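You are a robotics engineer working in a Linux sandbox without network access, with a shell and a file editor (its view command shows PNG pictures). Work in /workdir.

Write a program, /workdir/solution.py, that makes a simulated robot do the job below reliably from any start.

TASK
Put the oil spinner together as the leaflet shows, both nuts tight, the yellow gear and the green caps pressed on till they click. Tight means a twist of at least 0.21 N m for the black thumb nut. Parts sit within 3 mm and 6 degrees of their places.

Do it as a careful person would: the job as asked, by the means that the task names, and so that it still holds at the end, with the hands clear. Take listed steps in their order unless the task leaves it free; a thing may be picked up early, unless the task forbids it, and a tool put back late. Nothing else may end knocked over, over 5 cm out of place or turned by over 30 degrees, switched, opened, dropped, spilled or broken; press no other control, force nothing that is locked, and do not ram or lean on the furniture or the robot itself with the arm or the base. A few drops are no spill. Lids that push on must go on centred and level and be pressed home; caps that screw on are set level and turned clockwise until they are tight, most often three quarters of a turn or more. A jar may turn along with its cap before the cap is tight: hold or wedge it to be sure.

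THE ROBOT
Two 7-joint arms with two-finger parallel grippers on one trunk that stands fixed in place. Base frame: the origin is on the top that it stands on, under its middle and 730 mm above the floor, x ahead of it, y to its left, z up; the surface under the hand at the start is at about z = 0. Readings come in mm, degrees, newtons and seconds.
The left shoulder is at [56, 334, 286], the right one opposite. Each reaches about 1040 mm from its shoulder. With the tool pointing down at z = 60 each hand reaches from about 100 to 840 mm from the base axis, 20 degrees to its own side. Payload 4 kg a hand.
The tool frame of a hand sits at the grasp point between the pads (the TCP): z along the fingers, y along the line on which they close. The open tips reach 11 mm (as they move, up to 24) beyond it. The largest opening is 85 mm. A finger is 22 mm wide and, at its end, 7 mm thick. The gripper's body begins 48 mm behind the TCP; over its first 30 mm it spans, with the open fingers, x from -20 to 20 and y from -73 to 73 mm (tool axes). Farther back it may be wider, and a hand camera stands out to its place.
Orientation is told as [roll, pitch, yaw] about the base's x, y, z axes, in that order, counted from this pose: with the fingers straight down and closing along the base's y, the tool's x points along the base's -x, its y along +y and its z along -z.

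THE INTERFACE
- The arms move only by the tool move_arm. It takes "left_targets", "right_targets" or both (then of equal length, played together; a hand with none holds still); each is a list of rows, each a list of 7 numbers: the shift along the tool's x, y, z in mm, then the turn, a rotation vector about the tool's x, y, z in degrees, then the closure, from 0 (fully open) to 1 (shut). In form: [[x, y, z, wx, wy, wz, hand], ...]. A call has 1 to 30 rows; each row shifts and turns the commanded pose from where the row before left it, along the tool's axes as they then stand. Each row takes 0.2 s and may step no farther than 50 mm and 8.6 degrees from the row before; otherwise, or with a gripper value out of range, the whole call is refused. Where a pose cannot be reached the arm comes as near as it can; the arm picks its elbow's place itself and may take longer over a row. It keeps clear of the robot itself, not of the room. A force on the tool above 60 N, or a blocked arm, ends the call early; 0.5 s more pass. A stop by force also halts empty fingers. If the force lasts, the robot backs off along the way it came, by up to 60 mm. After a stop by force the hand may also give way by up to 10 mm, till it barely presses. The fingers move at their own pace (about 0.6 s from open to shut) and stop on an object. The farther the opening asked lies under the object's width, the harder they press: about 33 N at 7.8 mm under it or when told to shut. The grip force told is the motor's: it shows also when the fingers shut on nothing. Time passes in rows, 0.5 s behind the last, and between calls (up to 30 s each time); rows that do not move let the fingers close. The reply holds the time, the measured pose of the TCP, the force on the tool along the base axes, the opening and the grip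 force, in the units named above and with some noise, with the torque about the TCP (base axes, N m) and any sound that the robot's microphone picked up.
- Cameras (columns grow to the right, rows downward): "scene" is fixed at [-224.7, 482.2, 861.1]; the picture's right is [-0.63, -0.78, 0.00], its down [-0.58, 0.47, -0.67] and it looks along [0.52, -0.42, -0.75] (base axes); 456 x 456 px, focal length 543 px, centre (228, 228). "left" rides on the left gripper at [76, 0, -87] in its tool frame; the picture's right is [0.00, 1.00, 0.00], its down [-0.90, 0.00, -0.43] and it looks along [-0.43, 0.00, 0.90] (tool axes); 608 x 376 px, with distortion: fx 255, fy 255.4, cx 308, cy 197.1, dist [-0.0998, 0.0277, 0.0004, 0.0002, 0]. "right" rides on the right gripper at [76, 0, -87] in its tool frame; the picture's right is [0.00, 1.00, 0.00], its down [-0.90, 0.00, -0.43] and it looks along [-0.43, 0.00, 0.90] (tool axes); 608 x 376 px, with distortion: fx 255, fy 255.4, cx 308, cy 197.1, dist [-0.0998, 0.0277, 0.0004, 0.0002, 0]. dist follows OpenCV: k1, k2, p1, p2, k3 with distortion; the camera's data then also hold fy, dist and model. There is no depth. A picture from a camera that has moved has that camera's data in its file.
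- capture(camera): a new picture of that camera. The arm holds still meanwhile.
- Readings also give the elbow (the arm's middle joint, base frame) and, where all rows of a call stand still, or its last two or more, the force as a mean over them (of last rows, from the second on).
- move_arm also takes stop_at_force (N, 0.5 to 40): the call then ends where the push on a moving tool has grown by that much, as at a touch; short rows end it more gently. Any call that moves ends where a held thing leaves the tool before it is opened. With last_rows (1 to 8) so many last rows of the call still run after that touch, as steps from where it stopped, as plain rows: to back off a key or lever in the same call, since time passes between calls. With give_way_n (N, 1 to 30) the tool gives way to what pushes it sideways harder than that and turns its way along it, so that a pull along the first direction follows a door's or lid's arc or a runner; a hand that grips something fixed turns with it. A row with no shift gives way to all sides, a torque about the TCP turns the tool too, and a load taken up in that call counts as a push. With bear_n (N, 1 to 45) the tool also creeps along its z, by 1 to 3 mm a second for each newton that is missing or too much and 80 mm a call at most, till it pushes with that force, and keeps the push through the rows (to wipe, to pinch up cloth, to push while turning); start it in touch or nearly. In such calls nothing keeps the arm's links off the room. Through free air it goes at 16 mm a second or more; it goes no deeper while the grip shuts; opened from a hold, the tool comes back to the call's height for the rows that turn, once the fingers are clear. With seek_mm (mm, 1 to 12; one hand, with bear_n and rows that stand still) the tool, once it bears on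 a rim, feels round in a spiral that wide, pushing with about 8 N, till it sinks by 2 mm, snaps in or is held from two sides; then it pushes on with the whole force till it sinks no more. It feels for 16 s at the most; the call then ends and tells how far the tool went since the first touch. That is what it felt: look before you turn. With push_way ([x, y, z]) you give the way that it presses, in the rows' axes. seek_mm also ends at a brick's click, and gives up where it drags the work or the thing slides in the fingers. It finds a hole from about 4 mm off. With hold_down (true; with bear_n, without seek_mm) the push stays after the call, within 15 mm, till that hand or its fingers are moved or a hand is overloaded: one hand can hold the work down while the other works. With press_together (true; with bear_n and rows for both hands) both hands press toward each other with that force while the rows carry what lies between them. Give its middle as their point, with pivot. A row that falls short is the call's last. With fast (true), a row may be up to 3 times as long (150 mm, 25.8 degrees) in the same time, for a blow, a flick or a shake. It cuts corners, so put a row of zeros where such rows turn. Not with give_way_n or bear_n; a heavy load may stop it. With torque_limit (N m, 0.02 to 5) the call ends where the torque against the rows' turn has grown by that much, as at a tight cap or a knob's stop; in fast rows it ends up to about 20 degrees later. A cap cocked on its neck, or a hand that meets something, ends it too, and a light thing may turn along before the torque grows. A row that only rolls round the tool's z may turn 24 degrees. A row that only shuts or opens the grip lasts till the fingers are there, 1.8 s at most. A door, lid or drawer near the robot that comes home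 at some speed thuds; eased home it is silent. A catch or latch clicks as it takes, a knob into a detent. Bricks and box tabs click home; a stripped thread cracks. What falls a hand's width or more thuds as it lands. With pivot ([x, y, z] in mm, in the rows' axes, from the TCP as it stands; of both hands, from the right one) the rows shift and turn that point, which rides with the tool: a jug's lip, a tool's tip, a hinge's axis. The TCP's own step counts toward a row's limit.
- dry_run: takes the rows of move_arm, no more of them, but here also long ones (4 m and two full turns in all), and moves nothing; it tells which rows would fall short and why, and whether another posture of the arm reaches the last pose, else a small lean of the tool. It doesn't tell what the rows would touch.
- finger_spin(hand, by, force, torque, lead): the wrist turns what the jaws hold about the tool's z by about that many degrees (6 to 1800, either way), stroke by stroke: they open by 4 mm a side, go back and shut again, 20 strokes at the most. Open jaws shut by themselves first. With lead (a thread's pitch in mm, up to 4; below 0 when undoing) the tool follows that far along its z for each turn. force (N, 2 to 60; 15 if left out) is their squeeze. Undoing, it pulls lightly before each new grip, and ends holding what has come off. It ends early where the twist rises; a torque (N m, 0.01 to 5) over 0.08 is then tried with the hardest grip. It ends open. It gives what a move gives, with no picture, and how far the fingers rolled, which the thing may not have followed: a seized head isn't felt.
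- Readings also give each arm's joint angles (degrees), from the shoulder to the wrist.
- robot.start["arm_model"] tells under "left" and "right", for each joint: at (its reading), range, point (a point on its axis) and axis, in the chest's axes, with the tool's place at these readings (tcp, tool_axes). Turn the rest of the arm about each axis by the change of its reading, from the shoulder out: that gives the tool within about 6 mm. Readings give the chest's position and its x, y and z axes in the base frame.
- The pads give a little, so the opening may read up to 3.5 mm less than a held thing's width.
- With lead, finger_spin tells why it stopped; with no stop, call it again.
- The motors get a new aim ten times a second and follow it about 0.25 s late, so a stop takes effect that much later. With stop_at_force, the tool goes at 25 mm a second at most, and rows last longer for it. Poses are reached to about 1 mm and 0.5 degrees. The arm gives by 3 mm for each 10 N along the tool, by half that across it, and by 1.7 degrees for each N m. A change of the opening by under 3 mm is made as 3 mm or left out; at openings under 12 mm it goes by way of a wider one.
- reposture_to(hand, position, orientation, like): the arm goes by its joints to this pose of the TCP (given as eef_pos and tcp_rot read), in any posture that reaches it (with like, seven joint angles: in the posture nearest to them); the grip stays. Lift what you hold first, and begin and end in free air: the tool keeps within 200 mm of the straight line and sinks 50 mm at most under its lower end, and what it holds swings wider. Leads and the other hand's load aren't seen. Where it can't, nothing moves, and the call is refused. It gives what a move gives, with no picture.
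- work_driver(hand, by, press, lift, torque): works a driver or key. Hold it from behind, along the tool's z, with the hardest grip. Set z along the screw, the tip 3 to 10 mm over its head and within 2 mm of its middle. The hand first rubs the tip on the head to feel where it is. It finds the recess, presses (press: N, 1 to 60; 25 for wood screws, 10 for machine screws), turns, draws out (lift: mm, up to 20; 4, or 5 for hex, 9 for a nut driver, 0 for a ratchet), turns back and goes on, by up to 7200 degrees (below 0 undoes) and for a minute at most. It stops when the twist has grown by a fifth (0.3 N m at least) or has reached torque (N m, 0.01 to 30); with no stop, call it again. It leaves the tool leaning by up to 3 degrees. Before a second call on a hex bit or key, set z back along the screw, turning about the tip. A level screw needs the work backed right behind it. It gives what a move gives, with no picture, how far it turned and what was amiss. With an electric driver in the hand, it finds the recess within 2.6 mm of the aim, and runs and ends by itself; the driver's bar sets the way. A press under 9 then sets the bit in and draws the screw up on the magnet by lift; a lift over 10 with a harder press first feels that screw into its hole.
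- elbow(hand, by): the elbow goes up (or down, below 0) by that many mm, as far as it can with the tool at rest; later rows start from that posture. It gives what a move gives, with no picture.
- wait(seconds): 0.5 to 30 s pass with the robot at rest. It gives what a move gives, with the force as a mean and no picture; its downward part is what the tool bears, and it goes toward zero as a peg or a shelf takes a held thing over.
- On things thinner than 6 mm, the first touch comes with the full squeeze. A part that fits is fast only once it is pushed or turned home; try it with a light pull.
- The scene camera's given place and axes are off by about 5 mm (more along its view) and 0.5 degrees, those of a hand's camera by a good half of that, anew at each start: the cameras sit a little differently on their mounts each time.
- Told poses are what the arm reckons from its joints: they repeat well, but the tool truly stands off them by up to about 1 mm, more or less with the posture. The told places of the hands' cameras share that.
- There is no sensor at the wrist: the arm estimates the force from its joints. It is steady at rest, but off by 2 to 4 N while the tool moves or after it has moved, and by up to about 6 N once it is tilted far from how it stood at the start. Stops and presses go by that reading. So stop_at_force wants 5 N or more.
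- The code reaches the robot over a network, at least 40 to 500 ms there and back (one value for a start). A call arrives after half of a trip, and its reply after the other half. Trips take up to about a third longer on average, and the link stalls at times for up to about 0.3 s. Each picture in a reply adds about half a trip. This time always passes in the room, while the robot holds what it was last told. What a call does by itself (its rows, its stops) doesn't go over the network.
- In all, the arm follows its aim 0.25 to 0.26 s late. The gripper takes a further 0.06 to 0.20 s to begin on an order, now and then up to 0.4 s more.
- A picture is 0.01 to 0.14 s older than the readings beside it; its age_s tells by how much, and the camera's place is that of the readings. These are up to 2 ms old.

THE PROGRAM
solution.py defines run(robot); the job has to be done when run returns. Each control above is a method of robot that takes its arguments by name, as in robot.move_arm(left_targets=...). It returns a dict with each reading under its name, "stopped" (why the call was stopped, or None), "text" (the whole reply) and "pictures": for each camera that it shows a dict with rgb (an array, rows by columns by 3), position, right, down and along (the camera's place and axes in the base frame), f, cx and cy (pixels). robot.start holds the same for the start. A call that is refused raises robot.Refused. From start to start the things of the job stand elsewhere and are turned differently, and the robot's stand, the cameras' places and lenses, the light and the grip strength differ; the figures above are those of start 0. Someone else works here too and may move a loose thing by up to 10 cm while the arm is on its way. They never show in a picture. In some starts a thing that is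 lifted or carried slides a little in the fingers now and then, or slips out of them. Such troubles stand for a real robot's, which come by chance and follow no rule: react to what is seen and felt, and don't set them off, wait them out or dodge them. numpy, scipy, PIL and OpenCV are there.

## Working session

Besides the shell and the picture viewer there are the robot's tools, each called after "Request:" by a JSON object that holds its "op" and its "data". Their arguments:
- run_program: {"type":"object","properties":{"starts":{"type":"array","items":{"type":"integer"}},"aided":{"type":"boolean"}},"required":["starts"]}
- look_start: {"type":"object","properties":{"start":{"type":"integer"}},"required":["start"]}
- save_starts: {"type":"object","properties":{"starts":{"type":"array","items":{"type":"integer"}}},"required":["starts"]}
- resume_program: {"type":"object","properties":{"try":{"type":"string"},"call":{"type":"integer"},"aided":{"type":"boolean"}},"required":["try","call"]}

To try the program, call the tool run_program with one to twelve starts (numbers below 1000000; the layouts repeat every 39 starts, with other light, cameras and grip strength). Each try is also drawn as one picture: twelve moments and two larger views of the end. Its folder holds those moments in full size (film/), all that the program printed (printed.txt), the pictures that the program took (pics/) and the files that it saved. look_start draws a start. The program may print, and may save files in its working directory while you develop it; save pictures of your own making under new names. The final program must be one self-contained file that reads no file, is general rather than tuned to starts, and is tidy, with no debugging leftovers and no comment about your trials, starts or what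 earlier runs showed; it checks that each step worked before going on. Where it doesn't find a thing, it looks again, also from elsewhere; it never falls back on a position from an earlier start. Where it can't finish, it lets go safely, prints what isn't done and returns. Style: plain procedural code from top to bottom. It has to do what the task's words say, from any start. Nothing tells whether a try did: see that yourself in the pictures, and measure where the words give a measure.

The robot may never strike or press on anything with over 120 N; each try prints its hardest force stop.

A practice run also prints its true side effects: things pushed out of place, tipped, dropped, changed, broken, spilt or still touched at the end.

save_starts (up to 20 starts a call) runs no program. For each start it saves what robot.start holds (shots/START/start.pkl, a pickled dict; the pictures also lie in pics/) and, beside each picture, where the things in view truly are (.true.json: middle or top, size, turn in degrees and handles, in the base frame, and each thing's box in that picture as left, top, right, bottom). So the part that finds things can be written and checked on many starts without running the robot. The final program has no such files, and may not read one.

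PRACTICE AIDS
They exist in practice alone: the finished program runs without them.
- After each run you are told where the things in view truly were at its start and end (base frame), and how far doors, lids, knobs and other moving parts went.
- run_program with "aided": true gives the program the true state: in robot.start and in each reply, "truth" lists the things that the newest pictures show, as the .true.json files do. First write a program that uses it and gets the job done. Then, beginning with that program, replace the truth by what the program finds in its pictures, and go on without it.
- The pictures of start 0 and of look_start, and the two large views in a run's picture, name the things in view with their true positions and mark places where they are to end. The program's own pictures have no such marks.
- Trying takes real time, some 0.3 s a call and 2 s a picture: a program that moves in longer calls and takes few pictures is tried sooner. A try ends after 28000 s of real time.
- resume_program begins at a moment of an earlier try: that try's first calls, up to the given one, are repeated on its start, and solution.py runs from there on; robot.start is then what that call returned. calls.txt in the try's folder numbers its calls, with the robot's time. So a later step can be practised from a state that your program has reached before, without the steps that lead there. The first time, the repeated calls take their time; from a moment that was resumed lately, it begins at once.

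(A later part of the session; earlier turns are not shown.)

```bash
cd /workdir; sed -n 318,400p src/p1_arm.py; cat src/p3*
```

```text
def arrived(hand, pose):
    error = np.linalg.inv(tool(hand)) @ pose
    return np.linalg.norm(error[:3, 3]) < 5 and np.trace(error[:3, :3]) > 2.997


def follow(hand, poses, step=40.0):
    """Moves through free air, and checks that the tool has arrived."""
    while poses:
        turned = np.cumsum([abs(wrap(yaw_of(b) - yaw_of(a))) for a, b in zip([tool(hand)] + poses, poses)])
        count = max(1, int((turned < 90).sum()))
        stretch, poses = poses[:count], poses[count:]
        reply = send_rows(hand, rows_through(tool(hand), stretch, step))
        if not reply["stopped"] and "out of reach" not in reply["text"] and not arrived(hand, stretch[-1]):
            reply = send_rows(hand, rows_through(tool(hand), stretch[-1:], step))
        if reply["stopped"] or not arrived(hand, stretch[-1]):
            raise Trouble(f"the {hand} hand did not arrive ({reply['stopped'] or 'out of reach'})")
        if turned[count - 1] > 10:
            raise_elbow(hand)


def rise(hand, height, step=10.0):
    follow(hand, [shifted(tool(hand), z=height)], step)


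def settle(hand, goal):
    """Corrects what is left over on the way to a pose; small errors only by half, as the joints stick."""
    for _ in range(4):
        here = tool(hand)
        error = goal[:3, 3] - here[:3, 3]
        spin = Rotation.from_matrix(goal[:3, :3] @ here[:3, :3].T).magnitude()
        if np.hypot(*error[:2]) < 0.4 and abs(error[2]) < 0.8 and spin < np.radians(0.15):
            break
        follow(hand, [make_pose(here[:3, 3] + error * (1.0 if np.linalg.norm(error) > 1.6 else 0.5), goal[:3, :3])])


def set_fingers(hand, width):
    state[hand]["opening"] = float(np.clip(width, 0, 85))
    send_rows(hand, [[0] * 6])


def reposture(hand, pose, joints):
    angles = Rotation.from_matrix(pose[:3, :3] @ TOOL_DOWN).as_euler("xyz", degrees=True)
    reply = command("reposture_to", hand=hand, position=pose[:3, 3].tolist(), orientation=angles.tolist(),
                    like=[float(angle) for angle in joints])
    if reply["stopped"]:
        raise Trouble(f"the {hand} arm was stopped: {reply['stopped']}")


def park(hand):
    """Stands the arm upright, out of the other arm's way."""
    arm = state[hand]
    if arm["parked"]:
        return
    travel(hand, ready_pose(hand, np.clip(wrist_roll(hand), 40, 320)))
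    roll = float(np.clip(state["reading"][hand + "_joint angles"][6], -150, 150))
    pose = make_pose(arm["shoulder"])
    for angle, length in zip(PARKED[1::2], arm["links"]):
        pose = pose @ make_pose([0, 0, 0], turn("y", angle)) @ make_pose([0, 0, length])
    reposture(hand, pose @ make_pose([0, 0, 0], turn("z", 180 - arm["sense"] * roll)), PARKED + [roll])
    arm["parked"] = True


def wake(hand, yaw=180.0):
    """Makes this arm the one that works; the other one is parked."""
    park(other(hand))
    if state[hand]["parked"]:
        pose = ready_pose(hand, np.clip(yaw, 40, 320))
        reposture(hand, pose, postures(hand, pose[None])[0][0])
        state[hand]["parked"] = False


def load_points(hand):
    """The hand's points together with those of the part that it holds."""
    points = hand_points(round(max(opening(hand), state[hand]["opening"])))
    if state["held"]:
        points = np.vstack([points, carry(state["held"]["in_hand"], part_points(state["held"]["kind"]))])
    return points


def unwind(hand):
    """Where the upper arm has stood upright, the joints at its ends are wound up against each other: sets them straight."""
    if abs(state["reading"][hand + "_joint angles"][2]) > 45:
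        heights = height_map(state["held"])


# ---------------------------------------------------------------- finding parts in pictures

# Colours as logarithms relative to the table's: lightness, red over green, green over blue; then their spreads.
COLOURS = dict(
    table=((-0.03, 0.0, 0.0), (0.33, 0.06, 0.085)), blue=((0.3, -0.62, -0.38), (0.6, 0.22, 0.14)),
    red=((0.1, 0.48, -0.04), (0.4, 0.18, 0.15)), orange=((0.35, 0.24, 0.44), (0.4, 0.17, 0.32)),
    yellow=((0.3, -0.09, 0.6), (0.5, 0.15, 0.42)), green=((0.15, -0.66, 0.3), (0.5, 0.26, 0.24)),
    black=((-0.45, -0.21, -0.17), (0.55, 0.08, 0.11)), white=((0.8, -0.22, -0.16), (0.42, 0.09, 0.11)),
    steel=((0.4, -0.22, -0.19), (0.9, 0.09, 0.13)))

# How a part looks from above: its colour, the height of that face, its half length and half width or its radii.
FACES = dict(base=("blue", 14, 138, 54), bridge=("blue", 12, 137, 16), lid=("white", 9, 72, 18),
             basket=("steel", 46, 55, 0), tub=("steel", 74, 70, 0), pad=("red", 10, 28, 11),
             crank=("orange", 12, 32, 0), white=("white", 12, 18, 4), bush=("yellow", 9, 11, 4),
             yellow=("yellow", 14, 11, 0), nut=("black", 14, 14, 0), cap=("green", 12, 8, 0))
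LONG = ("base", "bridge")


def tints(logs):
    return logs @ np.array([[1 / 3, 1, 0], [1 / 3, -1, 1], [1 / 3, 0, -1]], np.float32)


def table_colour(view):
    """The commonest colour, as logarithms, where a picture shows known table or the table before the shoulders."""
    points = map_points(0, 5)
    known = state["table"][2::5, 2::5].copy()
    for hand in HANDS:
        known |= np.linalg.norm(points - ready_pose(hand, 0)[:3, 3] * [0.7, 1, 0], axis=-1) < 190
    points = points[known & in_picture(view, project(view, points))]
    points = points[~hidden_by_robot(view, points)]
    if len(points) < 50:
        return np.log([115.0, 95.0, 80.0])
    logs = np.log(sample(view["image"], project(view, points)[None])[0] + 8)
    colour = np.median(logs[tints(logs)[:, 1] >= np.percentile(tints(logs)[:, 1], 40)], 0)
    for _ in range(4):
        weight = np.exp(-0.5 * ((tints(logs - colour) / [0.35, 0.07, 0.07]) ** 2).sum(1))
        colour = weight @ logs / weight.sum()
    return colour


def relative_tints(view):
    """A picture's tints relative to the table's nearby, which is followed through the changing light."""
    whole = tints(np.log(view["image"] + 8))
    small = cv2.resize(whole, None, fx=0.25, fy=0.25, interpolation=cv2.INTER_AREA)
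    mean = field = tints(table_colour(view)).astype(np.float32)
    for _ in range(8):
        table = (((small - field) / [0.4, 0.055, 0.08]) ** 2).sum(-1) < 2.3
        table = cv2.erode(table.astype(np.float32), np.ones((3, 3)))[..., None]
        field = (cv2.GaussianBlur(small * table, (0, 0), 6) + 0.002 * mean) / (
            cv2.GaussianBlur(table, (0, 0), 6)[..., None] + 0.002)
    return whole - cv2.resize(field, whole.shape[1::-1])


def likeness(view, colour):
    """For each pixel, from 0 to 1, how well it matches a colour; in glaring light a colour may fade toward white."""
    if "tints" not in view:
        view["tints"] = relative_tints(view)
    if colour not in view:
        middle, spread = np.array(COLOURS[colour], np.float32)
        glare = np.clip((view["image"].max(-1, keepdims=True) - 215) / 25, 0, 1)
        to_white = (COLOURS["white"][0] - middle) * [0, 1, 1] * (colour != "table")
        miss = np.min([(((view["tints"] - middle - fade * to_white) / spread / (1 - fade * [0, 0.6, 0.6])) ** 2).sum(-1)
                       for fade in (0 * glare, 0.3 * glare, 0.6 * glare)], 0)
        view[colour] = (1 / (1 + miss ** 3 / 12)).astype(np.float32)
        if colour != "table":
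            view[colour] *= 1 - likeness(view, "table")
    return view[colour]


def map_points(z, step=1):
    """The middles of the map's cells, or of blocks of them, at a height."""
    x, y = (low + CELL * (np.arange(size // step) * step + (step - 1) / 2) for low, size in zip(MAP_LOW, MAP_SIZE))
    return np.stack(np.broadcast_arrays(x[:, None], y, z), -1)


def from_above(view, colour, z):
    """A picture's likeness to a colour, laid on the map at a height, and how well each cell is seen."""
    points, eye = map_points(z, 5), eye_pose(view)[:3, 3]
    pixels = project(view, points)
    slant = np.linalg.norm(points[..., :2] - eye[:2], axis=-1) / (eye[2] - z)
    seen = in_picture(view, pixels, 6) & (slant < 1.5)
    seen[seen] = ~hidden_by_robot(view, points[seen])
    weight = cv2.erode(seen.astype(np.float32), np.ones((3, 3))) * np.exp(-(slant / 0.7) ** 2).astype(np.float32)
    return sample(likeness(view, colour), cv2.resize(pixels, MAP_SIZE[::-1])), cv2.resize(weight, MAP_SIZE[::-1])


def colour_map(views, colour, z):
    layers = np.array([from_above(view, colour, z) for view in views])
    return (layers[:, 0] * layers[:, 1]).sum(0) / (layers[:, 1].sum(0) + 0.002)


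def templates(kind, yaw, cell):
    """Averaging kernels for a part's face and for a band around it."""
    _, _, outer, second = FACES[kind]
    span = np.arange(-int((outer + 22) / cell), int((outer + 22) / cell) + 1) * cell
    x, y = np.tensordot(turn("z", -yaw)[:2, :2], np.meshgrid(span, span, indexing="ij"), 1)
    out = np.maximum(abs(x) - outer, abs(y) - second) if kind in LONG else np.hypot(x, y) - outer
    face = (out < 0) & (kind in LONG or np.hypot(x, y) >= second)
    return [mask.astype(np.float32) / mask.sum() for mask in (face, (out > 3) & (out < 13))]


def candidates(views, kind, floor, allowed):
    """The few poses on a floor where the pictures' colours suit a part best, each with its match from 0 to 1."""
    colour, height = FACES[kind][:2]
    step = 2 if kind in LONG else 1
    own, table = (colour_map(views, name, floor + height)[::step, ::step] for name in (colour, "table"))
    around = (1 - own) * (0.25 + 0.75 * table) if floor == 0 else 1 - own
    own = np.maximum(own, 0.3 * (1 - table)) if floor == 0 else own
    yaws = range(0, 180, 4) if kind in LONG else [0]
    scores = np.array([cv2.filter2D(own, -1, face) * cv2.filter2D(around, -1, band)
                       for face, band in (templates(kind, yaw, CELL * step) for yaw in yaws)])
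    best, found = scores.max(0) * allowed[::step, ::step], []
    while len(found) < 3 and best.max() > 0.12:
        i, j = np.unravel_index(best.argmax(), best.shape)
        x, y = MAP_LOW + CELL * step * np.array([i, j])
        found.append((float(best[i, j]), level_pose(x, y, floor, yaws[scores[:, i, j].argmax()])))
        cv2.circle(best, (int(j), int(i)), int((FACES[kind][2] + 10) / CELL / step), 0, -1)
    return found


def colour_at(views, colour, pose, points):
    """How well points of a part match a colour, on average over the pictures that show them."""
    points, values = carry(pose, points), [0.0]
    for view in views:
        pixels = project(view, points)
        seen = in_picture(view, pixels) & ~hidden_by_hand(view, points)
        values += list(sample(likeness(view, colour), pixels[None])[0, seen])
    return sum(values) / max(len(values) - 1, 1)


def has_its_colour(views, thing):
    """Whether a part's colour shows where its body should be; steel and the clear lid have none of their own."""
    kind = thing["kind"]
    if kind in ("tub", "basket", "lid", "base"):
        return True
    body = SHAPES[kind][0]
    radius = body.get("r") or body["half"][1]
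    points = [turn("z", angle) @ [0.7 * radius, 0, (body["z0"] + body["z1"]) / 2] for angle in range(0, 360, 20)]
    return colour_at(views, FACES[kind][0], thing["pose"], points) > 0.2


def orient(views, thing):
    """Turns a part that is not round so that its spindle, axles or handle lie where the pictures show them."""
    colour, marks = dict(
        base=("blue", [(SPINDLE_X + x, y, z) for x, y, z in ((0, 0, 40), (5, 0, 40), (-5, 0, 40), (0, 0, 30))]),
        bridge=("blue", [(x + aside, 0, z) for x, z in ((SPINDLE_X, 12), (CRANK_X, 15)) for aside in (-2, 0, 2)]),
        crank=("black", [(HANDLE_X, 0, z) for z in (15, 22, 30, 38)]))[thing["kind"]]
    poses = [thing["pose"] @ level_pose(0, 0, 0, yaw) for yaw in (range(0, 360, 6) if colour == "black" else (0, 180))]
    match = np.array([colour_at(views, colour, pose, marks) for pose in poses])
    if colour == "black":
        match = -sum(np.roll(match, shift) for shift in range(-2, 3))
    thing["pose"] = poses[match.argmin()]


def steepest(views, pose, count=3):
    """The pictures that show a place most nearly from above."""
    point = pose[:3, 3][None] + 10 * UP
    views = [view for view in views if in_picture(view, project(view, point), 12)[0] and not hidden_by_hand(view, point)[0]]
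    return sorted(views, key=lambda view: apart(eye_pose(view), pose))[:count]


def shows_hole(view, pose):
    """From 0 to 1, how dark a small part's middle is: that tells the bush from the gear of the same colour."""
    spots = carry(pose, [(0, 0, 11), (7, 0, 11), (-7, 0, 11), (0, 7, 11), (0, -7, 11)])
    middle, *ring = np.log(sample(view["image"], project(view, spots)[None])[0, :, 0] + 8)
    return float(np.clip((np.mean(ring) - middle) / 0.3, 0, 1))


def confirm(views, kind, pose):
    """Fits a part's edges near a pose, in each picture by itself; gives the mean support and pose."""
    fits = []
    for view in steepest(views, pose):
        thing = dict(kind=kind, pose=pose)
        search_fit([view], thing, 8)
        refine_fit([view], [thing])
        if kind in TURNED:
            orient([view], thing)
            refine_fit([view], [thing])
        if kind in ("bush", "yellow"):
            thing["support"] *= 1 - 0.5 * abs(shows_hole(view, thing["pose"]) - (kind == "bush"))
        fits.append(thing)
    fits = sorted(fits, key=lambda fit: -fit["support"])[:2]
    if not fits:
        return 0.0, pose
    return np.mean([fit["support"] for fit in fits]), make_pose(
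        np.mean([fit["pose"][:3, 3] for fit in fits], 0), fits[0]["pose"][:3, :3])


def under_robot():
    mask = np.zeros(MAP_SIZE, np.uint8)
    for foot in robot_feet():
        cv2.circle(mask, [int(index) for index in cells(foot)[::-1]], int(62 / CELL), 1, -1)
    return mask > 0


def floors():
    """The table and the parts' wide flat tops: each height, with the cells where another part's middle may lie."""
    heights = np.where((state["clutter"] < WALL) & ~under_robot(), 0, -1).astype(np.float32)
    for thing in things:
        if not (the("base") if thing["step"] else thing)["lost"]:
            draw_part(heights, thing["kind"], thing["pose"])
    found = []
    for floor in np.unique(heights[heights >= 0]):
        flat = cv2.erode((heights == floor).astype(np.uint8), disc(4))
        _, labels, stats, _ = cv2.connectedComponentsWithStats(flat)
        wide = (stats[:, cv2.CC_STAT_AREA] * CELL ** 2 > 1200)[labels] & (flat > 0)
        if wide.any():
            found.append((float(floor), wide))
    return found


def matches(views, kind, places):
    """The likely poses of a part on some floors, the best first, each with a score from 0 to 1."""
    found = [(match, pose, allowed) for floor, allowed in places for match, pose in candidates(views, kind, floor, allowed)]
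    scored = []
    for match, pose, allowed in sorted(found, key=lambda entry: -entry[0])[:5]:
        support, fitted = confirm(views, kind, pose)
        edges = np.clip((support - 0.25) / 0.35, 0, 1) * allowed[cells(fitted[:3, 3])]
        scored.append((match * max(edges, 0.3), fitted if edges > 0.3 else make_pose(pose[:3, 3], fitted[:3, :3])))
    return sorted(scored, key=lambda entry: -entry[0])


def how_it_lies(views, kind, pose):
    """Fits a part to close views of a place: upright, fallen over, or propped on something."""
    def fit(start, spread):
        trial = dict(kind=kind, pose=start, trial=True)
        search_fit(views, trial, 8)
        refine_fit(views, [trial], spread, widths=(3, 2, 1.5, 1, 1))
        return trial

    def rests(leans):
        return [rest_pose(kind, pose[:3, 3], yaw, lean) for lean in leans for yaw in range(0, 360, 30 if lean < 180 else 360)]

    resting, propped = np.array([FREE, FREE, 1, FIXED, FIXED, FREE]), np.array([FREE, FREE, 6, 8, 8, FREE])
    best = max((fit(start, resting) for start in [pose] + rests(RESTS.get(kind, ()))), key=lambda trial: trial["evidence"])
    if best["support"] < 0.55 and kind != "base":
        starts = [best["pose"]] + ([] if kind in TURNED else rests((15, 35)))
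        loose = max((fit(start, propped) for start in starts), key=lambda trial: trial["evidence"])
        best = loose if loose["support"] > best["support"] + 0.08 else best
    found = best["pose"]
    if not fallen(found):
        height = pose[2, 3] if abs(found[2, 3] - pose[2, 3]) < 3 else found[2, 3]
        best["pose"] = level_pose(*found[:2, 3], height, yaw_of(found))
    elif kind not in TURNED:
        downhill = np.degrees(np.arctan2(found[1, 2], found[0, 2]))
        best["pose"] = make_pose(found[:3, 3], turn("z", downhill) @ turn("y", lean_of(found)))
    return best


def table_outline(bare):
    """The cells within the outline of the larger patches of bare table, and of the hands' ready places."""
    _, labels, stats, _ = cv2.connectedComponentsWithStats(bare.astype(np.uint8))
    areas = stats[:, cv2.CC_STAT_AREA] * (np.arange(len(stats)) > 0)
    room = (areas > 0.25 * areas.max())[labels].astype(np.uint8)
    for hand in HANDS:
        cv2.circle(room, [int(index) for index in cells(ready_pose(hand, 0)[:3, 3])[::-1]], int(140 / CELL), 1, -1)
    return cv2.erode(cv2.fillConvexPoly(room, cv2.convexHull(cv2.findNonZero(room)), 1), disc(8)) > 0


def map_clutter(views):
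    """Marks the bare table. What else stands on it counts as higher the wider it is; all beyond it as a wall."""
    points = map_points(0, 5)
    votes, seen, ever_bare = np.zeros(MAP_SIZE, np.float32), np.zeros(MAP_SIZE, np.float32), np.zeros(MAP_SIZE, bool)
    for view in views:
        if "bare" not in view:
            match, view["weight"] = from_above(view, "table", 0)
            bare = cv2.morphologyEx((match > 0.5).astype(np.uint8), cv2.MORPH_CLOSE, disc(2))
            view["bare"] = (cv2.morphologyEx(bare, cv2.MORPH_OPEN, disc(8)) > 0) & (view["weight"] > 0.015)
        behind = np.zeros(points.shape[:2], np.uint8)
        for thing in things:
            near = (view["weight"][2::5, 2::5] > 0) & (np.linalg.norm(points - thing["pose"][:3, 3], axis=-1) < 330)
            behind[near] |= hidden_by(SHAPES[thing["kind"]], thing["pose"], points[near], eye_pose(view)[:3, 3], 12)
        behind = np.kron(behind, np.ones((5, 5), np.uint8)) > 0
        votes += view["weight"] * np.select([view["bare"], behind], [1.0, 0.01], -0.6)
        seen += view["weight"]
        ever_bare |= view["bare"]
    other_things = ((votes <= 0) | (seen < 0.015)) & ~under_robot()
    other_things = cv2.morphologyEx(other_things.astype(np.uint8), cv2.MORPH_OPEN, disc(6))
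    inside = cv2.distanceTransform(other_things, cv2.DIST_L2, 5) * CELL
    room = table_outline(ever_bare & (votes > 0))
    state["clutter"] = np.select([~room, inside > 0], [WALL, np.minimum(60 + 1.8 * inside, 270)]).astype(np.float32)
    state["table"] = room & (inside == 0) & ~under_robot()
```

```bash
cd /workdir; cat src/p4* src/p6*
```

```text
# ---------------------------------------------------------------- choosing the hand, the hold and the place

GRIPS = {    # the width between the pads; the heights over the part's underside of the finger tips and of the held band's top
    "pad": (56, 1.5, 10), "tub": (3, 52, 74), "bush": (22, 1.5, 10), "basket": (8, 70, 100), "lid": (32, 12, 26),
    "bridge": (32, 1.5, 12), "nut": (30, 4, 16), "yellow": (22, 3, 11.5), "white": (34, 1.5, 12),
    "crank": (62, 1.5, 12), "cap": (16, 4, 14)}
TUB_WALL, HOVER = 69.3, 50.0
ALL_TURNS = tuple(range(0, 360, 15))


def open_width(kind):
    return GRIPS[kind][0] + (20 if kind in ("tub", "basket") else 14)


def holds(kind, tilts):
    """The ways to hold a part: a price, and the part's pose in the tool frame."""
    width, tip, _ = GRIPS[kind]
    offsets = dict(tub=[(0, TUB_WALL), (0, -TUB_WALL)], bridge=[(x, 0) for x in (0, -30, 30, -60, 60, -85, 85)])
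    yaws = dict(bridge=(0, 180), crank=(0, 180, 30, -30, 150, -150, 55, -55, 125, -125))
    for tilt, (x, y), yaw in product(tilts, offsets.get(kind, [(0, 0)]), yaws.get(kind, [0])):
        axes = tool_axes(yaw, tilt)
        tips = np.array([x, y, tip + 11 * abs(np.sin(np.radians(tilt)))])
        price = abs(tilt) / 2.5 + abs(x) / 6 + abs(np.sin(np.radians(yaw)))
        yield price, np.linalg.inv(make_pose(tips - finger_reach(width) * axes[:, 2], axes))


def turning_holds(kind, lean, goal):
    """The holds that bring a part from one lean to another; each covers as much of it as the floor allows."""
    if lean < 40:
        for (price, in_hand), spin in product(holds(kind, (0, 12, -12)), [0] if kind in TURNED else [0, 180]):
            yield price, in_hand @ level_pose(0, 0, 0, spin)
        return
    width, low, high = GRIPS[kind]
    band, tips = np.linspace(low, high, 12)[:, None] * UP, box_points((-12, 0, low - 12), (12, 0, high + 12), 0.7)
    rests = [rest_pose(kind, 0 * UP, 0, angle) for angle in (lean, goal)]
    for yaw, tilt in product((0, 180), range(-40, 61, 10)):
        axes, after = turn("y", -lean) @ tool_axes(yaw, tilt), tilt + (lean - goal) * (1 if yaw else -1)
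        clear = np.min([carry(rest, tips + x * axes[:, 0])[:, 2] for rest in rests for x in (-11, 11)], 0) > 1.3
        on_pad = (band - tips[:, None]) @ axes
        cover = clear * np.clip(np.minimum(11 - abs(on_pad[..., 0]), -on_pad[..., 2]), 0, 4).mean(1)
        if -42 < after < 62 and cover.max() > 0.3:
            price = 2 / cover.max() + (abs(tilt) + abs(after)) / 20
            yield price, np.linalg.inv(make_pose(tips[cover.argmax()] - finger_reach(width) * axes[:, 2], axes))


def rate_tools(hand, tools, width, rise, room):
    """The cost of tool poses that are entered from so far above: for crowding and for a strained arm."""
    points, cost = hand_points(width), np.full(len(tools), np.inf)
    good = reachable(hand, tools, points) & reachable(hand, shifted(tools, z=rise), points)
    if good.any():
        joints = postures(hand, tools[good])[0]
        strain = abs(joints[:, 6]) / 200 + np.maximum(0, abs(joints[:, 3] - 85) - 50) / 8
        cost[good] = crowding(tools[good], points, room) + strain + state["whim"] * state["dice"].random(good.sum())
    return cost


def view_pose(hand, point, yaw, aside=51.0):
    """The tool pose, nearest to a yaw, that puts the camera so far aside of a point and lets it see what is under it."""
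    yaws, heights = yaw + np.array(ALL_TURNS), height_map()
    tools = np.array([make_pose(point + (aside - 76) * tool_axes(a)[:, 0], tool_axes(a)) for a in yaws])
    cost = rate_tools(hand, tools, 85, 0, margins(heights)) + abs(wrap(yaws - yaw)) / 12
    for index in np.argsort(cost)[:min(np.isfinite(cost).sum(), 6)]:
        if gets_to(hand, tools[index], hand_points(85), heights):
            return tools[index]
    return None


def rate_hold(hand, kind, pose, in_hand, rise, room):
    """The cost of holding a part so at a pose, and that pose; a round part is turned to suit the hand."""
    spins = ALL_TURNS if kind not in TURNED and abs(pose[2, 2]) > 0.99 else [0]
    poses = np.array([pose @ level_pose(0, 0, 0, spin) for spin in spins])
    cost = rate_tools(hand, poses @ np.linalg.inv(in_hand), open_width(kind), rise, room)
    return cost.min(), poses[cost.argmin()]


def rate_seat(hand, step, in_hand, room):
    return rate_hold(hand, step["kind"], seat_pose(step), in_hand, step["top"] - step["seat"] + 10, room)


def ways_to_take(kind, pose, choices, room):
    """The ways to take a part with some holds, the cheapest first: cost, hand, hold, the part's pose."""
    ways = []
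    for hand, (price, in_hand) in product(HANDS, choices):
        cost, turned = rate_hold(hand, kind, pose, in_hand, HOVER, room)
        if np.isfinite(cost):
            ways.append((cost + price + 0.7 * state[hand]["parked"], hand, in_hand, turned))
    return sorted(ways, key=lambda way: way[0])


def way_is_open(hand, kind, pose, in_hand, rise, room):
    """Whether there is a route between the hand's ready place and a part held so far above a pose."""
    points = np.vstack([hand_points(open_width(kind)), carry(in_hand, part_points(kind))])
    return gets_to(hand, shifted(pose, z=rise) @ np.linalg.inv(in_hand), points, room[-1][0])


def open_ways(kind, pose, choices, room):
    """The cheapest few ways to take a part that a route leads to."""
    ways = (way for way in ways_to_take(kind, pose, choices, room) if way_is_open(way[1], kind, way[3], way[2], 30, room))
    return list(islice(ways, 12))


def way_to_seat(step, pose, room, seat_room):
    """The cheapest way for one hand to take a part from a pose to its seat; its cost is infinite if there is none."""
    kind, best = step["kind"], (np.inf, None, None, None)
    tilts = (0,) if kind in ("bridge", "nut") + PRESSED else (0, 8, -8)
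    for cost, hand, in_hand, turned in ways_to_take(kind, pose, holds(kind, tilts), room):
        if cost < best[0]:
            at_seat, seat = rate_seat(hand, step, in_hand, seat_room)
            total = cost + at_seat / 2 + max(0, apart(seat, make_pose(state[hand]["shoulder"])) - 620) / 12
            if (total < best[0] and way_is_open(hand, kind, turned, in_hand, 30, room)
                    and way_is_open(hand, kind, seat, in_hand, step["top"] - step["seat"] + 8, seat_room)):
                best = total, hand, in_hand, turned
    return best


def free_spots(thing, lean, heights):
    """Poses on the bare table where a part has room at a lean, the nearest and roomiest first."""
    blocked = np.maximum(heights, np.where(state["table"], 0, 5)).astype(np.float32)
    clearance = cv2.distanceTransform((blocked == 0).astype(np.uint8), cv2.DIST_L2, 5) * CELL
    spots = np.argwhere(clearance[::12, ::12] > 30) * 12 * CELL + MAP_LOW
    yaws = range(0, 360, 30) if thing["kind"] in TURNED or lean % 180 else [0]
    poses = np.array([level_pose(x, y, 0, yaw) for (x, y), yaw in product(spots, yaws)]).reshape(-1, 4, 4)
    rest = rest_pose(thing["kind"], 0 * UP, 0, lean)
    outline = carry(rest, part_points(thing["kind"])[::3]) * [1, 1, 0] + 0.5 * UP
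    cost = 3 * crowding(poses, outline, margins(cv2.dilate(blocked, disc(8))))
    cost += np.linalg.norm(poses[:, :2, 3] - thing["pose"][:2, 3], axis=1) / 150
    cost += (200 if fallen(thing["pose"]) else 60) / clearance[cells(poses[:, :3, 3])]
    return poses[np.argsort(cost)[:np.isfinite(cost).sum()]] @ rest


def way_to_spot(thing, step, ways, lean=0):
    """One of the ways to hold a part, and a free spot where it can be set down so at a lean and be taken well later."""
    kind, heights = thing["kind"], height_map(thing, len(STEPS))
    room, best, tried = margins(heights), (np.inf, None, None), 0
    seat_room = margins(height_map(thing, STEPS.index(step)))
    takers = [hand for hand in HANDS
              if any(np.isfinite(rate_seat(hand, step, in_hand, seat_room)[0]) for _, in_hand in holds(kind, (0, 8, -8)))]
    turning = list(turning_holds(kind, lean, max(lean - 90, 0)))
    for spot in free_spots(thing, lean, heights):
        reach = {hand: np.linalg.norm(spot[:2, 3] - state[hand]["shoulder"][:2]) for hand in HANDS}
        if not any(280 < reach[hand] < 680 for hand in (takers if takers and not lean else HANDS)):
            continue
        for way in ways:
            put, pose = rate_hold(way[1], kind, spot, way[2], HOVER, room)
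            if np.isfinite(put) and way_is_open(way[1], kind, pose, way[2], 25, room):
                later = ways_to_take(kind, pose, turning, room) if lean else [way_to_seat(step, spot, room, seat_room)]
                total = way[0] - ways[0][0] + put + min([50] + [cost for cost, *_ in later]) + 0.1 * tried
                best = (total, way, pose) if total < best[0] else best
                tried += 1
                break
        if best[0] < 5 + 7 * bool(lean) + 0.3 * tried or tried > 30:
            break
    if best[1] is None:
        raise Trouble(f"there is no free spot for the {NAMES[kind]}")
    return best[1:]


# ---------------------------------------------------------------- looking for the parts

SURVEY_HEIGHT = 305.0
SURE = 0.36    # the least score of a part that counts as found


def explore(hand, views):
    """Looks down on all of the table on this hand's side, working outward from what is known of it."""
    places = map_points(0)[..., :2]
    own, far = (np.linalg.norm(places - state[name]["shoulder"][:2], axis=-1) for name in (hand, other(hand)))
    untried = (own > 190) & (own < 700)
    wake(hand)
    views += views_from(hand, [ready_pose(hand, yaw) for yaw in (270, 90)])
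    while True:
        map_clutter(views)
        room = (state["clutter"] < WALL).astype(np.uint8)
        wanted = np.where(room, 0.5, 0.02 * (cv2.blur(room * 255, (81, 81)) > 0)) * (own < np.minimum(far, 860))
        need = np.max([view["weight"] for view in views], 0) < wanted
        gain = cv2.blur(need.astype(np.float32), (121, 121)) * (untried & state["table"])
        gain *= cv2.distanceTransform(room, cv2.DIST_L2, 5) * CELL > 130
        if gain.max() < 0.2:
            return
        gain /= 1 + np.linalg.norm(places - tool(hand)[:2, 3], axis=-1) / 600
        place = places[np.unravel_index(gain.argmax(), MAP_SIZE)]
        untried &= np.linalg.norm(places - place, axis=-1) > 120
        views += views_from(hand, [view_pose(hand, np.append(place, SURVEY_HEIGHT), yaw_of(tool(hand)))])


def survey():
    views = []
    for hand in sorted(HANDS, key=lambda hand: state[hand]["parked"]):
        explore(hand, views)
    return views


def find_again(thing, step):
    """Looks for a lost part on its peg, round the place where it was last, and then all over the table."""
    if step and step["kind"] == thing["kind"] and apart(thing["pose"], seat_pose(step)) < 70:
        thing["lost"] = not on_peg(inspect(nearest_hands(seat_pose(step))[0], step["x"]), thing, step)
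    last = thing["pose"]
    for everywhere in (False, True):
        if not thing["lost"]:
            return
        views = survey() if everywhere else views_from(*look_round(last, [SURVEY_HEIGHT - 25]))
        for score, pose in matches(views, thing["kind"], floors())[:3] if views else []:
            if thing["kind"] == "base" and any(part["step"] for part in things) and pose[:2, 0] @ last[:2, 0] < 0:
                pose = pose @ level_pose(0, 0, 0, 180)
            if thing["lost"] and score > (0.04 if everywhere else 0.1):
                place_thing(thing, pose)
                examine(thing)
        if thing["lost"]:
            place_thing(thing, last)
        if everywhere:
            map_clutter(views)
    if thing["lost"]:
        raise Trouble(f"the {NAMES[thing['kind']]} cannot be found")


def find_parts():
    """Maps the table and finds every part on it."""
    views = survey()
    things.clear()
    for kind in FACES:
        for _ in range(COUNT[kind]):
            score, pose = (matches(views, kind, floors()[:1]) + [(0.0, level_pose(300, 0))])[0]
            things.append(dict(kind=kind, pose=pose, step=None, lost=score < SURE, fast=False))
    for thing in things:
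        if thing["lost"]:
            find_again(thing, None)
    map_clutter(views)
    state["mapped"] = True


# ---------------------------------------------------------------- the job

def work_on(step):
    """Tries a step till it is done; each new try starts from free air, with lost parts found and other holds."""
    for attempt in range(8):
        state["whim"] = min(attempt, 4)
        try:
            if attempt:
                recover(step)
            if not state["mapped"]:
                find_parts()
            for thing in things:
                if thing["lost"]:
                    find_again(thing, step)
            if step is STEPS[0] and attempt < 4:
                clear_base()
            do_step(step)
            return True
        except Trouble as trouble:
            print(f"{NAMES[step['kind']]}: {trouble}")
    return False


def withdraw(step):
    """Lets go of what is held and stands both arms clear."""
    for action in (lambda: recover(step), lambda: park("left"), lambda: park("right")):
        try:
            action()
        except Trouble as trouble:
            print(trouble)


def run(robot):
    things.clear()
    state.update({"robot": robot, "reading": robot.start, "held": None, "heard": "", "inspected by": None,
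                  "mapped": False, "clutter": np.zeros(MAP_SIZE, np.float32), "table": np.zeros(MAP_SIZE, bool),
                  "whim": 0, "dice": np.random.default_rng(0)})
    read_arms()
    left = list(STEPS)
    while left and work_on(left[0]):
        left.pop(0)
    withdraw((left or STEPS)[0])
    print("Not put on: " + ", ".join(NAMES[step["kind"]] for step in left) if left else "The oil spinner is together.")
```

```bash
cd /workdir; cat src/p5*
```

```text
# ---------------------------------------------------------------- measuring with the hand that works

IN_HAND = np.array([1.5, 0.4, 2.5, 0.2, 2.0, 0.2])    # how far a held part may have slid and turned, in tool axes
CLEAR = 0.36                                          # the least support of a part that is really there


def lose(thing):
    thing["lost"] = True
    raise Trouble(f"the {NAMES[thing['kind']]} is not where it was")


def nearest_hands(pose):
    """The hands in the order in which they suit a place: the nearer first, and rather the one that is at work."""
    return sorted(HANDS, key=lambda hand: apart(pose, make_pose(state[hand]["shoulder"])) + 200 * state[hand]["parked"])


def views_from(hand, poses):
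    views = []
    for pose in poses:
        if pose is not None:
            travel(hand, pose)
            set_fingers(hand, 85)
            views.append(look(hand))
    return views


def look_round(pose, heights):
    """Views of a place from three sides, or from as many as a hand can, from the lowest height that allows them."""
    best = HANDS[0], []
    for height, hand in product(heights, nearest_hands(pose)):
        poses = [view_pose(hand, np.append(pose[:2, 3], height), yaw_of(tool(hand)) + yaw, 100) for yaw in (0, 120, 240)]
        sides = {round(yaw_of(view) / 60) % 6: view for view in poses if view is not None}
        best = (hand, list(sides.values())) if len(sides) > len(best[1]) else best
        if len(sides) == 3:
            break
    return best


def calibrate(hand):
    """Finds how the hand's camera really sits, from views round one of the long parts and those near it."""
    if state[hand]["calibrated"]:
        return
    for thing in (the("bridge"), the("base")):
        top = carry(thing["pose"], [0, 0, 38 if thing["kind"] == "bridge" else 100])
        poses = [view_pose(hand, top + height * UP, yaw) for yaw, height in ((0, 110), (120, 110), (240, 110), (60, 230))]
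        if sum(pose is not None for pose in poses) >= 3:
            views = views_from(hand, poses)
            group = [part for part in things if not part["lost"] and apart(part["pose"], thing["pose"]) < 260]
            before, mount = [part["pose"] for part in group], state[hand]["mount"]
            for part in group:
                if not part["step"]:
                    search_fit(views, part, 6)
            refine_fit(views, group, hand=hand, widths=(6, 6, 4, 3, 2, 1.5, 1, 1))
            for part, pose in zip(group, before):
                part["pose"] = pose
            if thing["support"] < CLEAR:
                state[hand]["mount"] = mount
                lose(the("base") if thing["step"] else thing)
            break
    state[hand]["calibrated"] = True


def place_thing(thing, pose):
    """Gives a part a new pose; what is mounted on it moves along."""
    move = pose @ np.linalg.inv(thing["pose"])
    for part in things:
        if part is thing or part["step"] and thing["kind"] in ("base", part["step"]["on"]):
            part["pose"] = move @ part["pose"]


def measure(views, thing, within):
    """Fits a standing part to new pictures."""
    before = thing["pose"]
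    search_fit(views, thing, within)
    refine_fit(views, [thing])
    found, thing["pose"] = thing["pose"], before
    if thing["support"] < CLEAR:
        lose(the("base") if thing["step"] else thing)
    place_thing(thing, found)


def examine(thing):
    """Looks from close by how a part lies at about its place; it stays lost if it is not there."""
    kind, pose = thing["kind"], thing["pose"]
    top = carry(pose, part_points(kind))[:, 2].max()
    hand, poses = look_round(pose, [top + 60, top + 130, max(top + 180, 280)])
    thing["lost"] = True
    if poses:
        if kind not in LONG:
            calibrate(hand)
        views = views_from(hand, poses)
        fit = how_it_lies(views, kind, pose)
        if fit["support"] > CLEAR + 0.06 * (kind not in LONG) and has_its_colour(views, fit):
            place_thing(thing, fit["pose"])
            thing["lost"] = False


def inspect(hand, x):
    """Measures the spinner from both of its sides, at a place along it; by the other hand if this one can't."""
    base = the("base")
    point = carry(base["pose"], [np.clip(x, -70, 70), 0, 215])
    for looker in (hand, other(hand)):
        poses = [view_pose(looker, point, yaw_of(base["pose"]) + side) for side in (90, -90)]
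        poses = [pose for pose in poses if pose is not None]
        if poses:
            break
    else:
        raise Trouble("no hand can look at the spinner")
    calibrate(looker)
    poses.sort(key=lambda pose: abs(round_shoulder(looker, pose)[3] - wrist_roll(looker)))
    views = views_from(looker, poses)
    measure(views, base, 5)
    if the("bridge")["step"]:
        measure(views, the("bridge"), 2)
    state["inspected by"] = hand
    return views


def on_peg(views, thing, step):
    """Whether the pictures show a part on its peg; if so, it gets its pose there, at home or still above."""
    seat, kind, fits = seat_pose(step), step["kind"], []
    colour, height, radius, least = ("black", 26, 16, 0.75) if kind == "lid" else (*FACES[kind][:3], 0.32)
    face = [turn("z", angle) @ [0.7 * min(radius, 30), 0, height] for angle in range(0, 360, 30)]
    before = thing["pose"]
    for above in (0, 6, 12):
        thing["pose"] = level_pose(*seat[:2, 3], step["seat"] + above, yaw_of(before if kind == "crank" else seat))
        refine_fit(views, [thing], np.array([2, 2, 3, FIXED, FIXED, 5]))
        coloured = colour_at(views, colour, thing["pose"], face) > least
        if coloured and thing["support"] > CLEAR and apart(thing["pose"], seat) < 2.8:
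            fits.append((thing["support"] - 0.005 * above, thing["pose"]))
    thing["pose"] = before
    if fits:
        pose = max(fits, key=lambda fit: fit[0])[1]
        height = pose[2, 3] if pose[2, 3] > step["seat"] + 4 else step["seat"]
        thing["pose"] = level_pose(*seat[:2, 3], height, yaw_of(pose))
    return bool(fits)


# ---------------------------------------------------------------- taking and setting down

def holding(hand):
    """Whether the fingers press on something as wide as the held part."""
    width = GRIPS[state["held"]["kind"]][0]
    return max(width - 7.5, 1.5) < opening(hand) < width + 3.5 and state["reading"][hand + "_grasp_force"] > 6


def held_pose(hand):
    return tool(hand) @ state["held"]["in_hand"]


def check_hold(hand, view):
    """Checks that the part still sits in the fingers as it was taken; a slide is allowed for."""
    thing = state["held"]
    thing["pose"] = held_pose(hand)
    if not holding(hand):
        raise Trouble(f"the {NAMES[thing['kind']]} has slipped from the fingers")
    fits, axes = [], tool(hand)[:3, :3]
    for slide in (0, 4, 8):
        thing["pose"] = make_pose(slide * axes[:, 2]) @ held_pose(hand)
        refine_fit([view], [thing], IN_HAND, axes, widths=(4, 2.5, 1.5, 1, 1))
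        fits.append((thing["support"] - 0.005 * slide, thing["pose"]))
    support, thing["pose"] = max(fits, key=lambda fit: fit[0])
    if support < CLEAR or not has_its_colour([view], thing):
        raise Trouble(f"the {NAMES[thing['kind']]} has shifted in the fingers")
    if np.linalg.norm(thing["pose"][:3, 3] - held_pose(hand)[:3, 3]) > 3:
        thing["in_hand"] = np.linalg.inv(tool(hand)) @ thing["pose"]


def lower(hand, depth, step=1.5, force=6):
    """Goes straight down by a depth, or till something pushes back with a force; tells whether it did."""
    rows = rows_through(tool(hand), [shifted(tool(hand), z=-depth)], step)
    return bool(send_rows(hand, rows, stop_at_force=force)["stopped"])


def take(thing, way):
    _, hand, in_hand, thing["pose"] = way
    width = GRIPS[thing["kind"]][0]
    above = shifted(thing["pose"] @ np.linalg.inv(in_hand), z=HOVER)
    roomy = crowding(above[None], hand_points(85), margins(height_map()))[0] < 5
    wake(hand, round_shoulder(hand, above)[3])
    if not roomy:
        set_fingers(hand, open_width(thing["kind"]))
    travel(hand, above)
    if roomy:
        set_fingers(hand, 85)
    measure([look(hand)], thing, 6)
    grasp = thing["pose"] @ np.linalg.inv(in_hand)
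    set_fingers(hand, open_width(thing["kind"]))
    settle(hand, shifted(grasp, z=HOVER))
    if lower(hand, HOVER - 3, 5.0, 12):
        lose(thing)
    settle(hand, grasp)
    set_fingers(hand, max(width - 9, 0))
    thing["in_hand"] = in_hand.copy()
    thing["in_hand"][[0, 2], 3] = (np.linalg.inv(tool(hand)) @ thing["pose"])[[0, 2], 3]
    state["held"] = thing
    if not holding(hand):
        let_go(hand)
        lose(thing)
    rise(hand, 30)
    check_hold(hand, look(hand))


def let_go(hand):
    thing = state["held"]
    thing["pose"] = held_pose(hand)
    set_fingers(hand, max(GRIPS[thing["kind"]][0], opening(hand)) + 12)
    state["held"] = None
    rise(hand, 25)


def set_down(hand, pose):
    thing = state["held"]
    travel(hand, shifted(pose @ np.linalg.inv(thing["in_hand"]), z=25))
    lower(hand, 35, 2.0)
    let_go(hand)
    thing["pose"] = level_pose(*(middle_of(thing["kind"], pose) if fallen(pose) else pose[:3, 3])[:2], 0, yaw_of(pose))


def move_aside(thing, step, room):
    """Takes a part to a free spot from where it can go straight to its seat."""
    ways = open_ways(thing["kind"], thing["pose"], holds(thing["kind"], (0, 10, -10, 20, -20, 30, -30, 40, -40)), room)
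    if not ways:
        raise Trouble(f"no hand can take the {NAMES[thing['kind']]}")
    way, spot = way_to_spot(thing, step, ways)
    calibrate(way[1])
    take(thing, way)
    set_down(way[1], spot)


def stand_up(thing, step):
    """Turns a fallen part upright, or onto its side if it is upside down; where there is no room, lays it elsewhere."""
    kind, lean, room = thing["kind"], lean_of(thing["pose"]), margins(height_map(thing))
    for goal in [0] + [90] * (lean >= 40) + [180] * (lean > 170):
        ways = open_ways(kind, thing["pose"], list(turning_holds(kind, lean, goal)), room)
        if ways:
            break
    else:
        raise Trouble(f"no hand can take the fallen {NAMES[kind]}")
    way, spot = way_to_spot(thing, step, ways, goal)
    calibrate(way[1])
    take(thing, way)
    set_down(way[1], spot)
    examine(thing)
    if thing["lost"]:
        lose(thing)


# ---------------------------------------------------------------- putting on

def bring_over(hand, step):
    """Carries the held part to just above its peg, and looks whether both are still as they were."""
    thing = state["held"]
    cost, pose = rate_seat(hand, step, thing["in_hand"], margins(height_map(thing)))
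    if not np.isfinite(cost):
        raise Trouble(f"the {hand} hand has no room at the {NAMES[thing['kind']]}'s seat")
    over = shifted(pose, z=step["top"] - step["seat"] + 8)
    travel(hand, over @ np.linalg.inv(thing["in_hand"]))
    view = look(hand)
    check_hold(hand, view)
    base, before = the("base"), the("base")["pose"]
    refine_fit([view], [base], np.array([1, 1, FIXED, FIXED, FIXED, 0.3]))
    base["pose"] = before
    if base["support"] < CLEAR - 0.05:
        lose(base)
    settle(hand, over @ np.linalg.inv(thing["in_hand"]))


def slide_on(hand, step, deep, enough):
    """Lowers the held part over its peg, feeling for the hole till it is so deep; it must get deep enough."""
    for force, seek in ((6, False), (10, True), (10, True), (10, False)):
        lower(hand, held_pose(hand)[2, 3] - step["seat"] + 5, 1.5, force)
        if seek and held_pose(hand)[2, 3] > deep:
            send_rows(hand, [[0] * 6] * 2, bear_n=10, seek_mm=4, push_way=(-UP @ tool(hand)[:3, :3]).tolist())
        if not holding(hand):
            raise Trouble(f"the {NAMES[step['kind']]} has slipped from the fingers")
        if held_pose(hand)[2, 3] < (enough if seek else deep):
            return
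    raise Trouble(f"the {NAMES[step['kind']]} does not go over its peg")


def screw_down(hand, thing, step):
    """Turns the nut between the fingers down its stud till it is tight."""
    over = tool(hand)[2, 3] - thing["pose"][2, 3]
    for _ in range(6):
        told = command("finger_spin", hand=hand, by=1800, force=20, torque=NUT_TWIST, lead=NUT_PITCH)["text"]
        thing["pose"][2, 3] = tool(hand)[2, 3] - over
        if "stopped:" in told or thing["pose"][2, 3] < step["seat"] - 9:
            break
    thing["fast"] = "rose to the torque" in told or "too hard" in told
    set_fingers(hand, open_width("nut"))
    rise(hand, 25)


def put_on(thing, step):
    """Fetches a part, sets it on its peg and makes it fast if it is of that kind; tells which hand did so."""
    for _ in range(3):
        room, seat_room = margins(height_map(thing)), margins(height_map(thing, STEPS.index(step)))
        way = way_to_seat(step, thing["pose"], room, seat_room)
        if np.isfinite(way[0]) and (step["kind"] != "bridge" or abs(way[2][0, 3]) < 40):
            break
        move_aside(thing, step, room)
    else:
        raise Trouble(f"no hand can bring the {NAMES[step['kind']]} to its seat")
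    hand, thing["fast"] = way[1], False
    calibrate(hand)
    if state["inspected by"] != hand:
        inspect(hand, step["x"])
    take(thing, way)
    bring_over(hand, step)
    if step["kind"] == "nut":
        slide_on(hand, step, step["top"] - 5, step["top"] - 5)
        thing["pose"], state["held"] = held_pose(hand), None
        screw_down(hand, thing, step)
    elif step["kind"] in PRESSED:
        state["heard"] = ""
        slide_on(hand, step, step["top"] - 5, step["top"] - 4)
        lower(hand, 16, 1.0, PRESS)
        thing["fast"] = "snap" in state["heard"] or "click" in state["heard"]
        let_go(hand)
    else:
        slide_on(hand, step, step["seat"] + 3, step["seat"] + 9)
        let_go(hand)
    return hand


def make_fast(thing, step):
    """Tightens a nut, or presses a part home with the finger tips, that already sits on its peg."""
    ways = ways_to_take(thing["kind"], thing["pose"], holds(thing["kind"], (0,)), margins(height_map(thing)))
    if not ways:
        raise Trouble(f"no hand gets at the {NAMES[thing['kind']]}")
    _, hand, in_hand, pose = ways[0]
    above = shifted(pose @ np.linalg.inv(in_hand), z=HOVER)
    wake(hand, round_shoulder(hand, above)[3])
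    set_fingers(hand, open_width("nut") if step["kind"] == "nut" else 0)
    travel(hand, above)
    settle(hand, above)
    if step["kind"] != "nut":
        thing["fast"] = lower(hand, HOVER, 1.0, PRESS)
        rise(hand, 25)
    elif not lower(hand, HOVER - 1, 3.0, 12):
        screw_down(hand, thing, step)
    return hand


def do_step(step):
    """Does what is left to do of a step, and checks it."""
    thing = next(thing for thing in things if thing["kind"] == step["kind"] and not thing["step"])
    to_fasten = step["kind"] in PRESSED + ("nut",)
    for _ in range(4):
        if fallen(thing["pose"]):
            stand_up(thing, step)
    if fallen(thing["pose"]):
        raise Trouble(f"the {NAMES[step['kind']]} does not stay upright")
    if apart(thing["pose"], seat_pose(step)) > 3 or (thing["pose"][2, 3] != step["seat"] and not to_fasten):
        hand = put_on(thing, step)
    elif to_fasten:
        hand = make_fast(thing, step)
    else:
        hand = nearest_hands(thing["pose"])[0]
    if not on_peg(inspect(hand, step["x"]), thing, step):
        lose(thing)
    if thing["pose"][2, 3] != step["seat"] or (to_fasten and not thing["fast"]):
        raise Trouble(f"the {NAMES[step['kind']]} is not home")
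    thing["step"] = step


def clear_base():
    """Moves away the parts that the tub and lid would overhang."""
    for step in STEPS[2:]:
        for thing in things:
            if thing["kind"] == step["kind"] and apart(thing["pose"], seat_pose(STEPS[0])) < 200:
                later = margins(height_map(thing, STEPS.index(step)))
                now = margins(height_map(thing))
                choices = list(holds(thing["kind"], (0, 15, -15)))
                costs = [min([99] + [way[0] for way in open_ways(thing["kind"], thing["pose"], choices, room)])
                         for room in (now, later)]
                if costs[1] > costs[0] + 4.5:
                    move_aside(thing, step, now)


def recover(step):
    """Brings the hand that worked back into free air, with its part set down on the table."""
    state["inspected by"] = None
    for hand in HANDS:
        thing = state["held"]
        if state[hand]["parked"]:
            continue
        if thing and holding(hand):
            thing["pose"] = held_pose(hand)
            lean = 90 * round(lean_of(thing["pose"]) / 90)
            set_down(hand, way_to_spot(thing, step, [(0, hand, thing["in_hand"], None)], lean)[1])
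            thing["lost"] = True
        elif thing:
            let_go(hand)
            thing.update(pose=level_pose(*thing["pose"][:2, 3], 0, yaw_of(thing["pose"])), lost=True)
        elif tool(hand)[2, 3] < 200:
            set_fingers(hand, max(state[hand]["opening"], opening(hand) + 8))
            rise(hand, 50)
```

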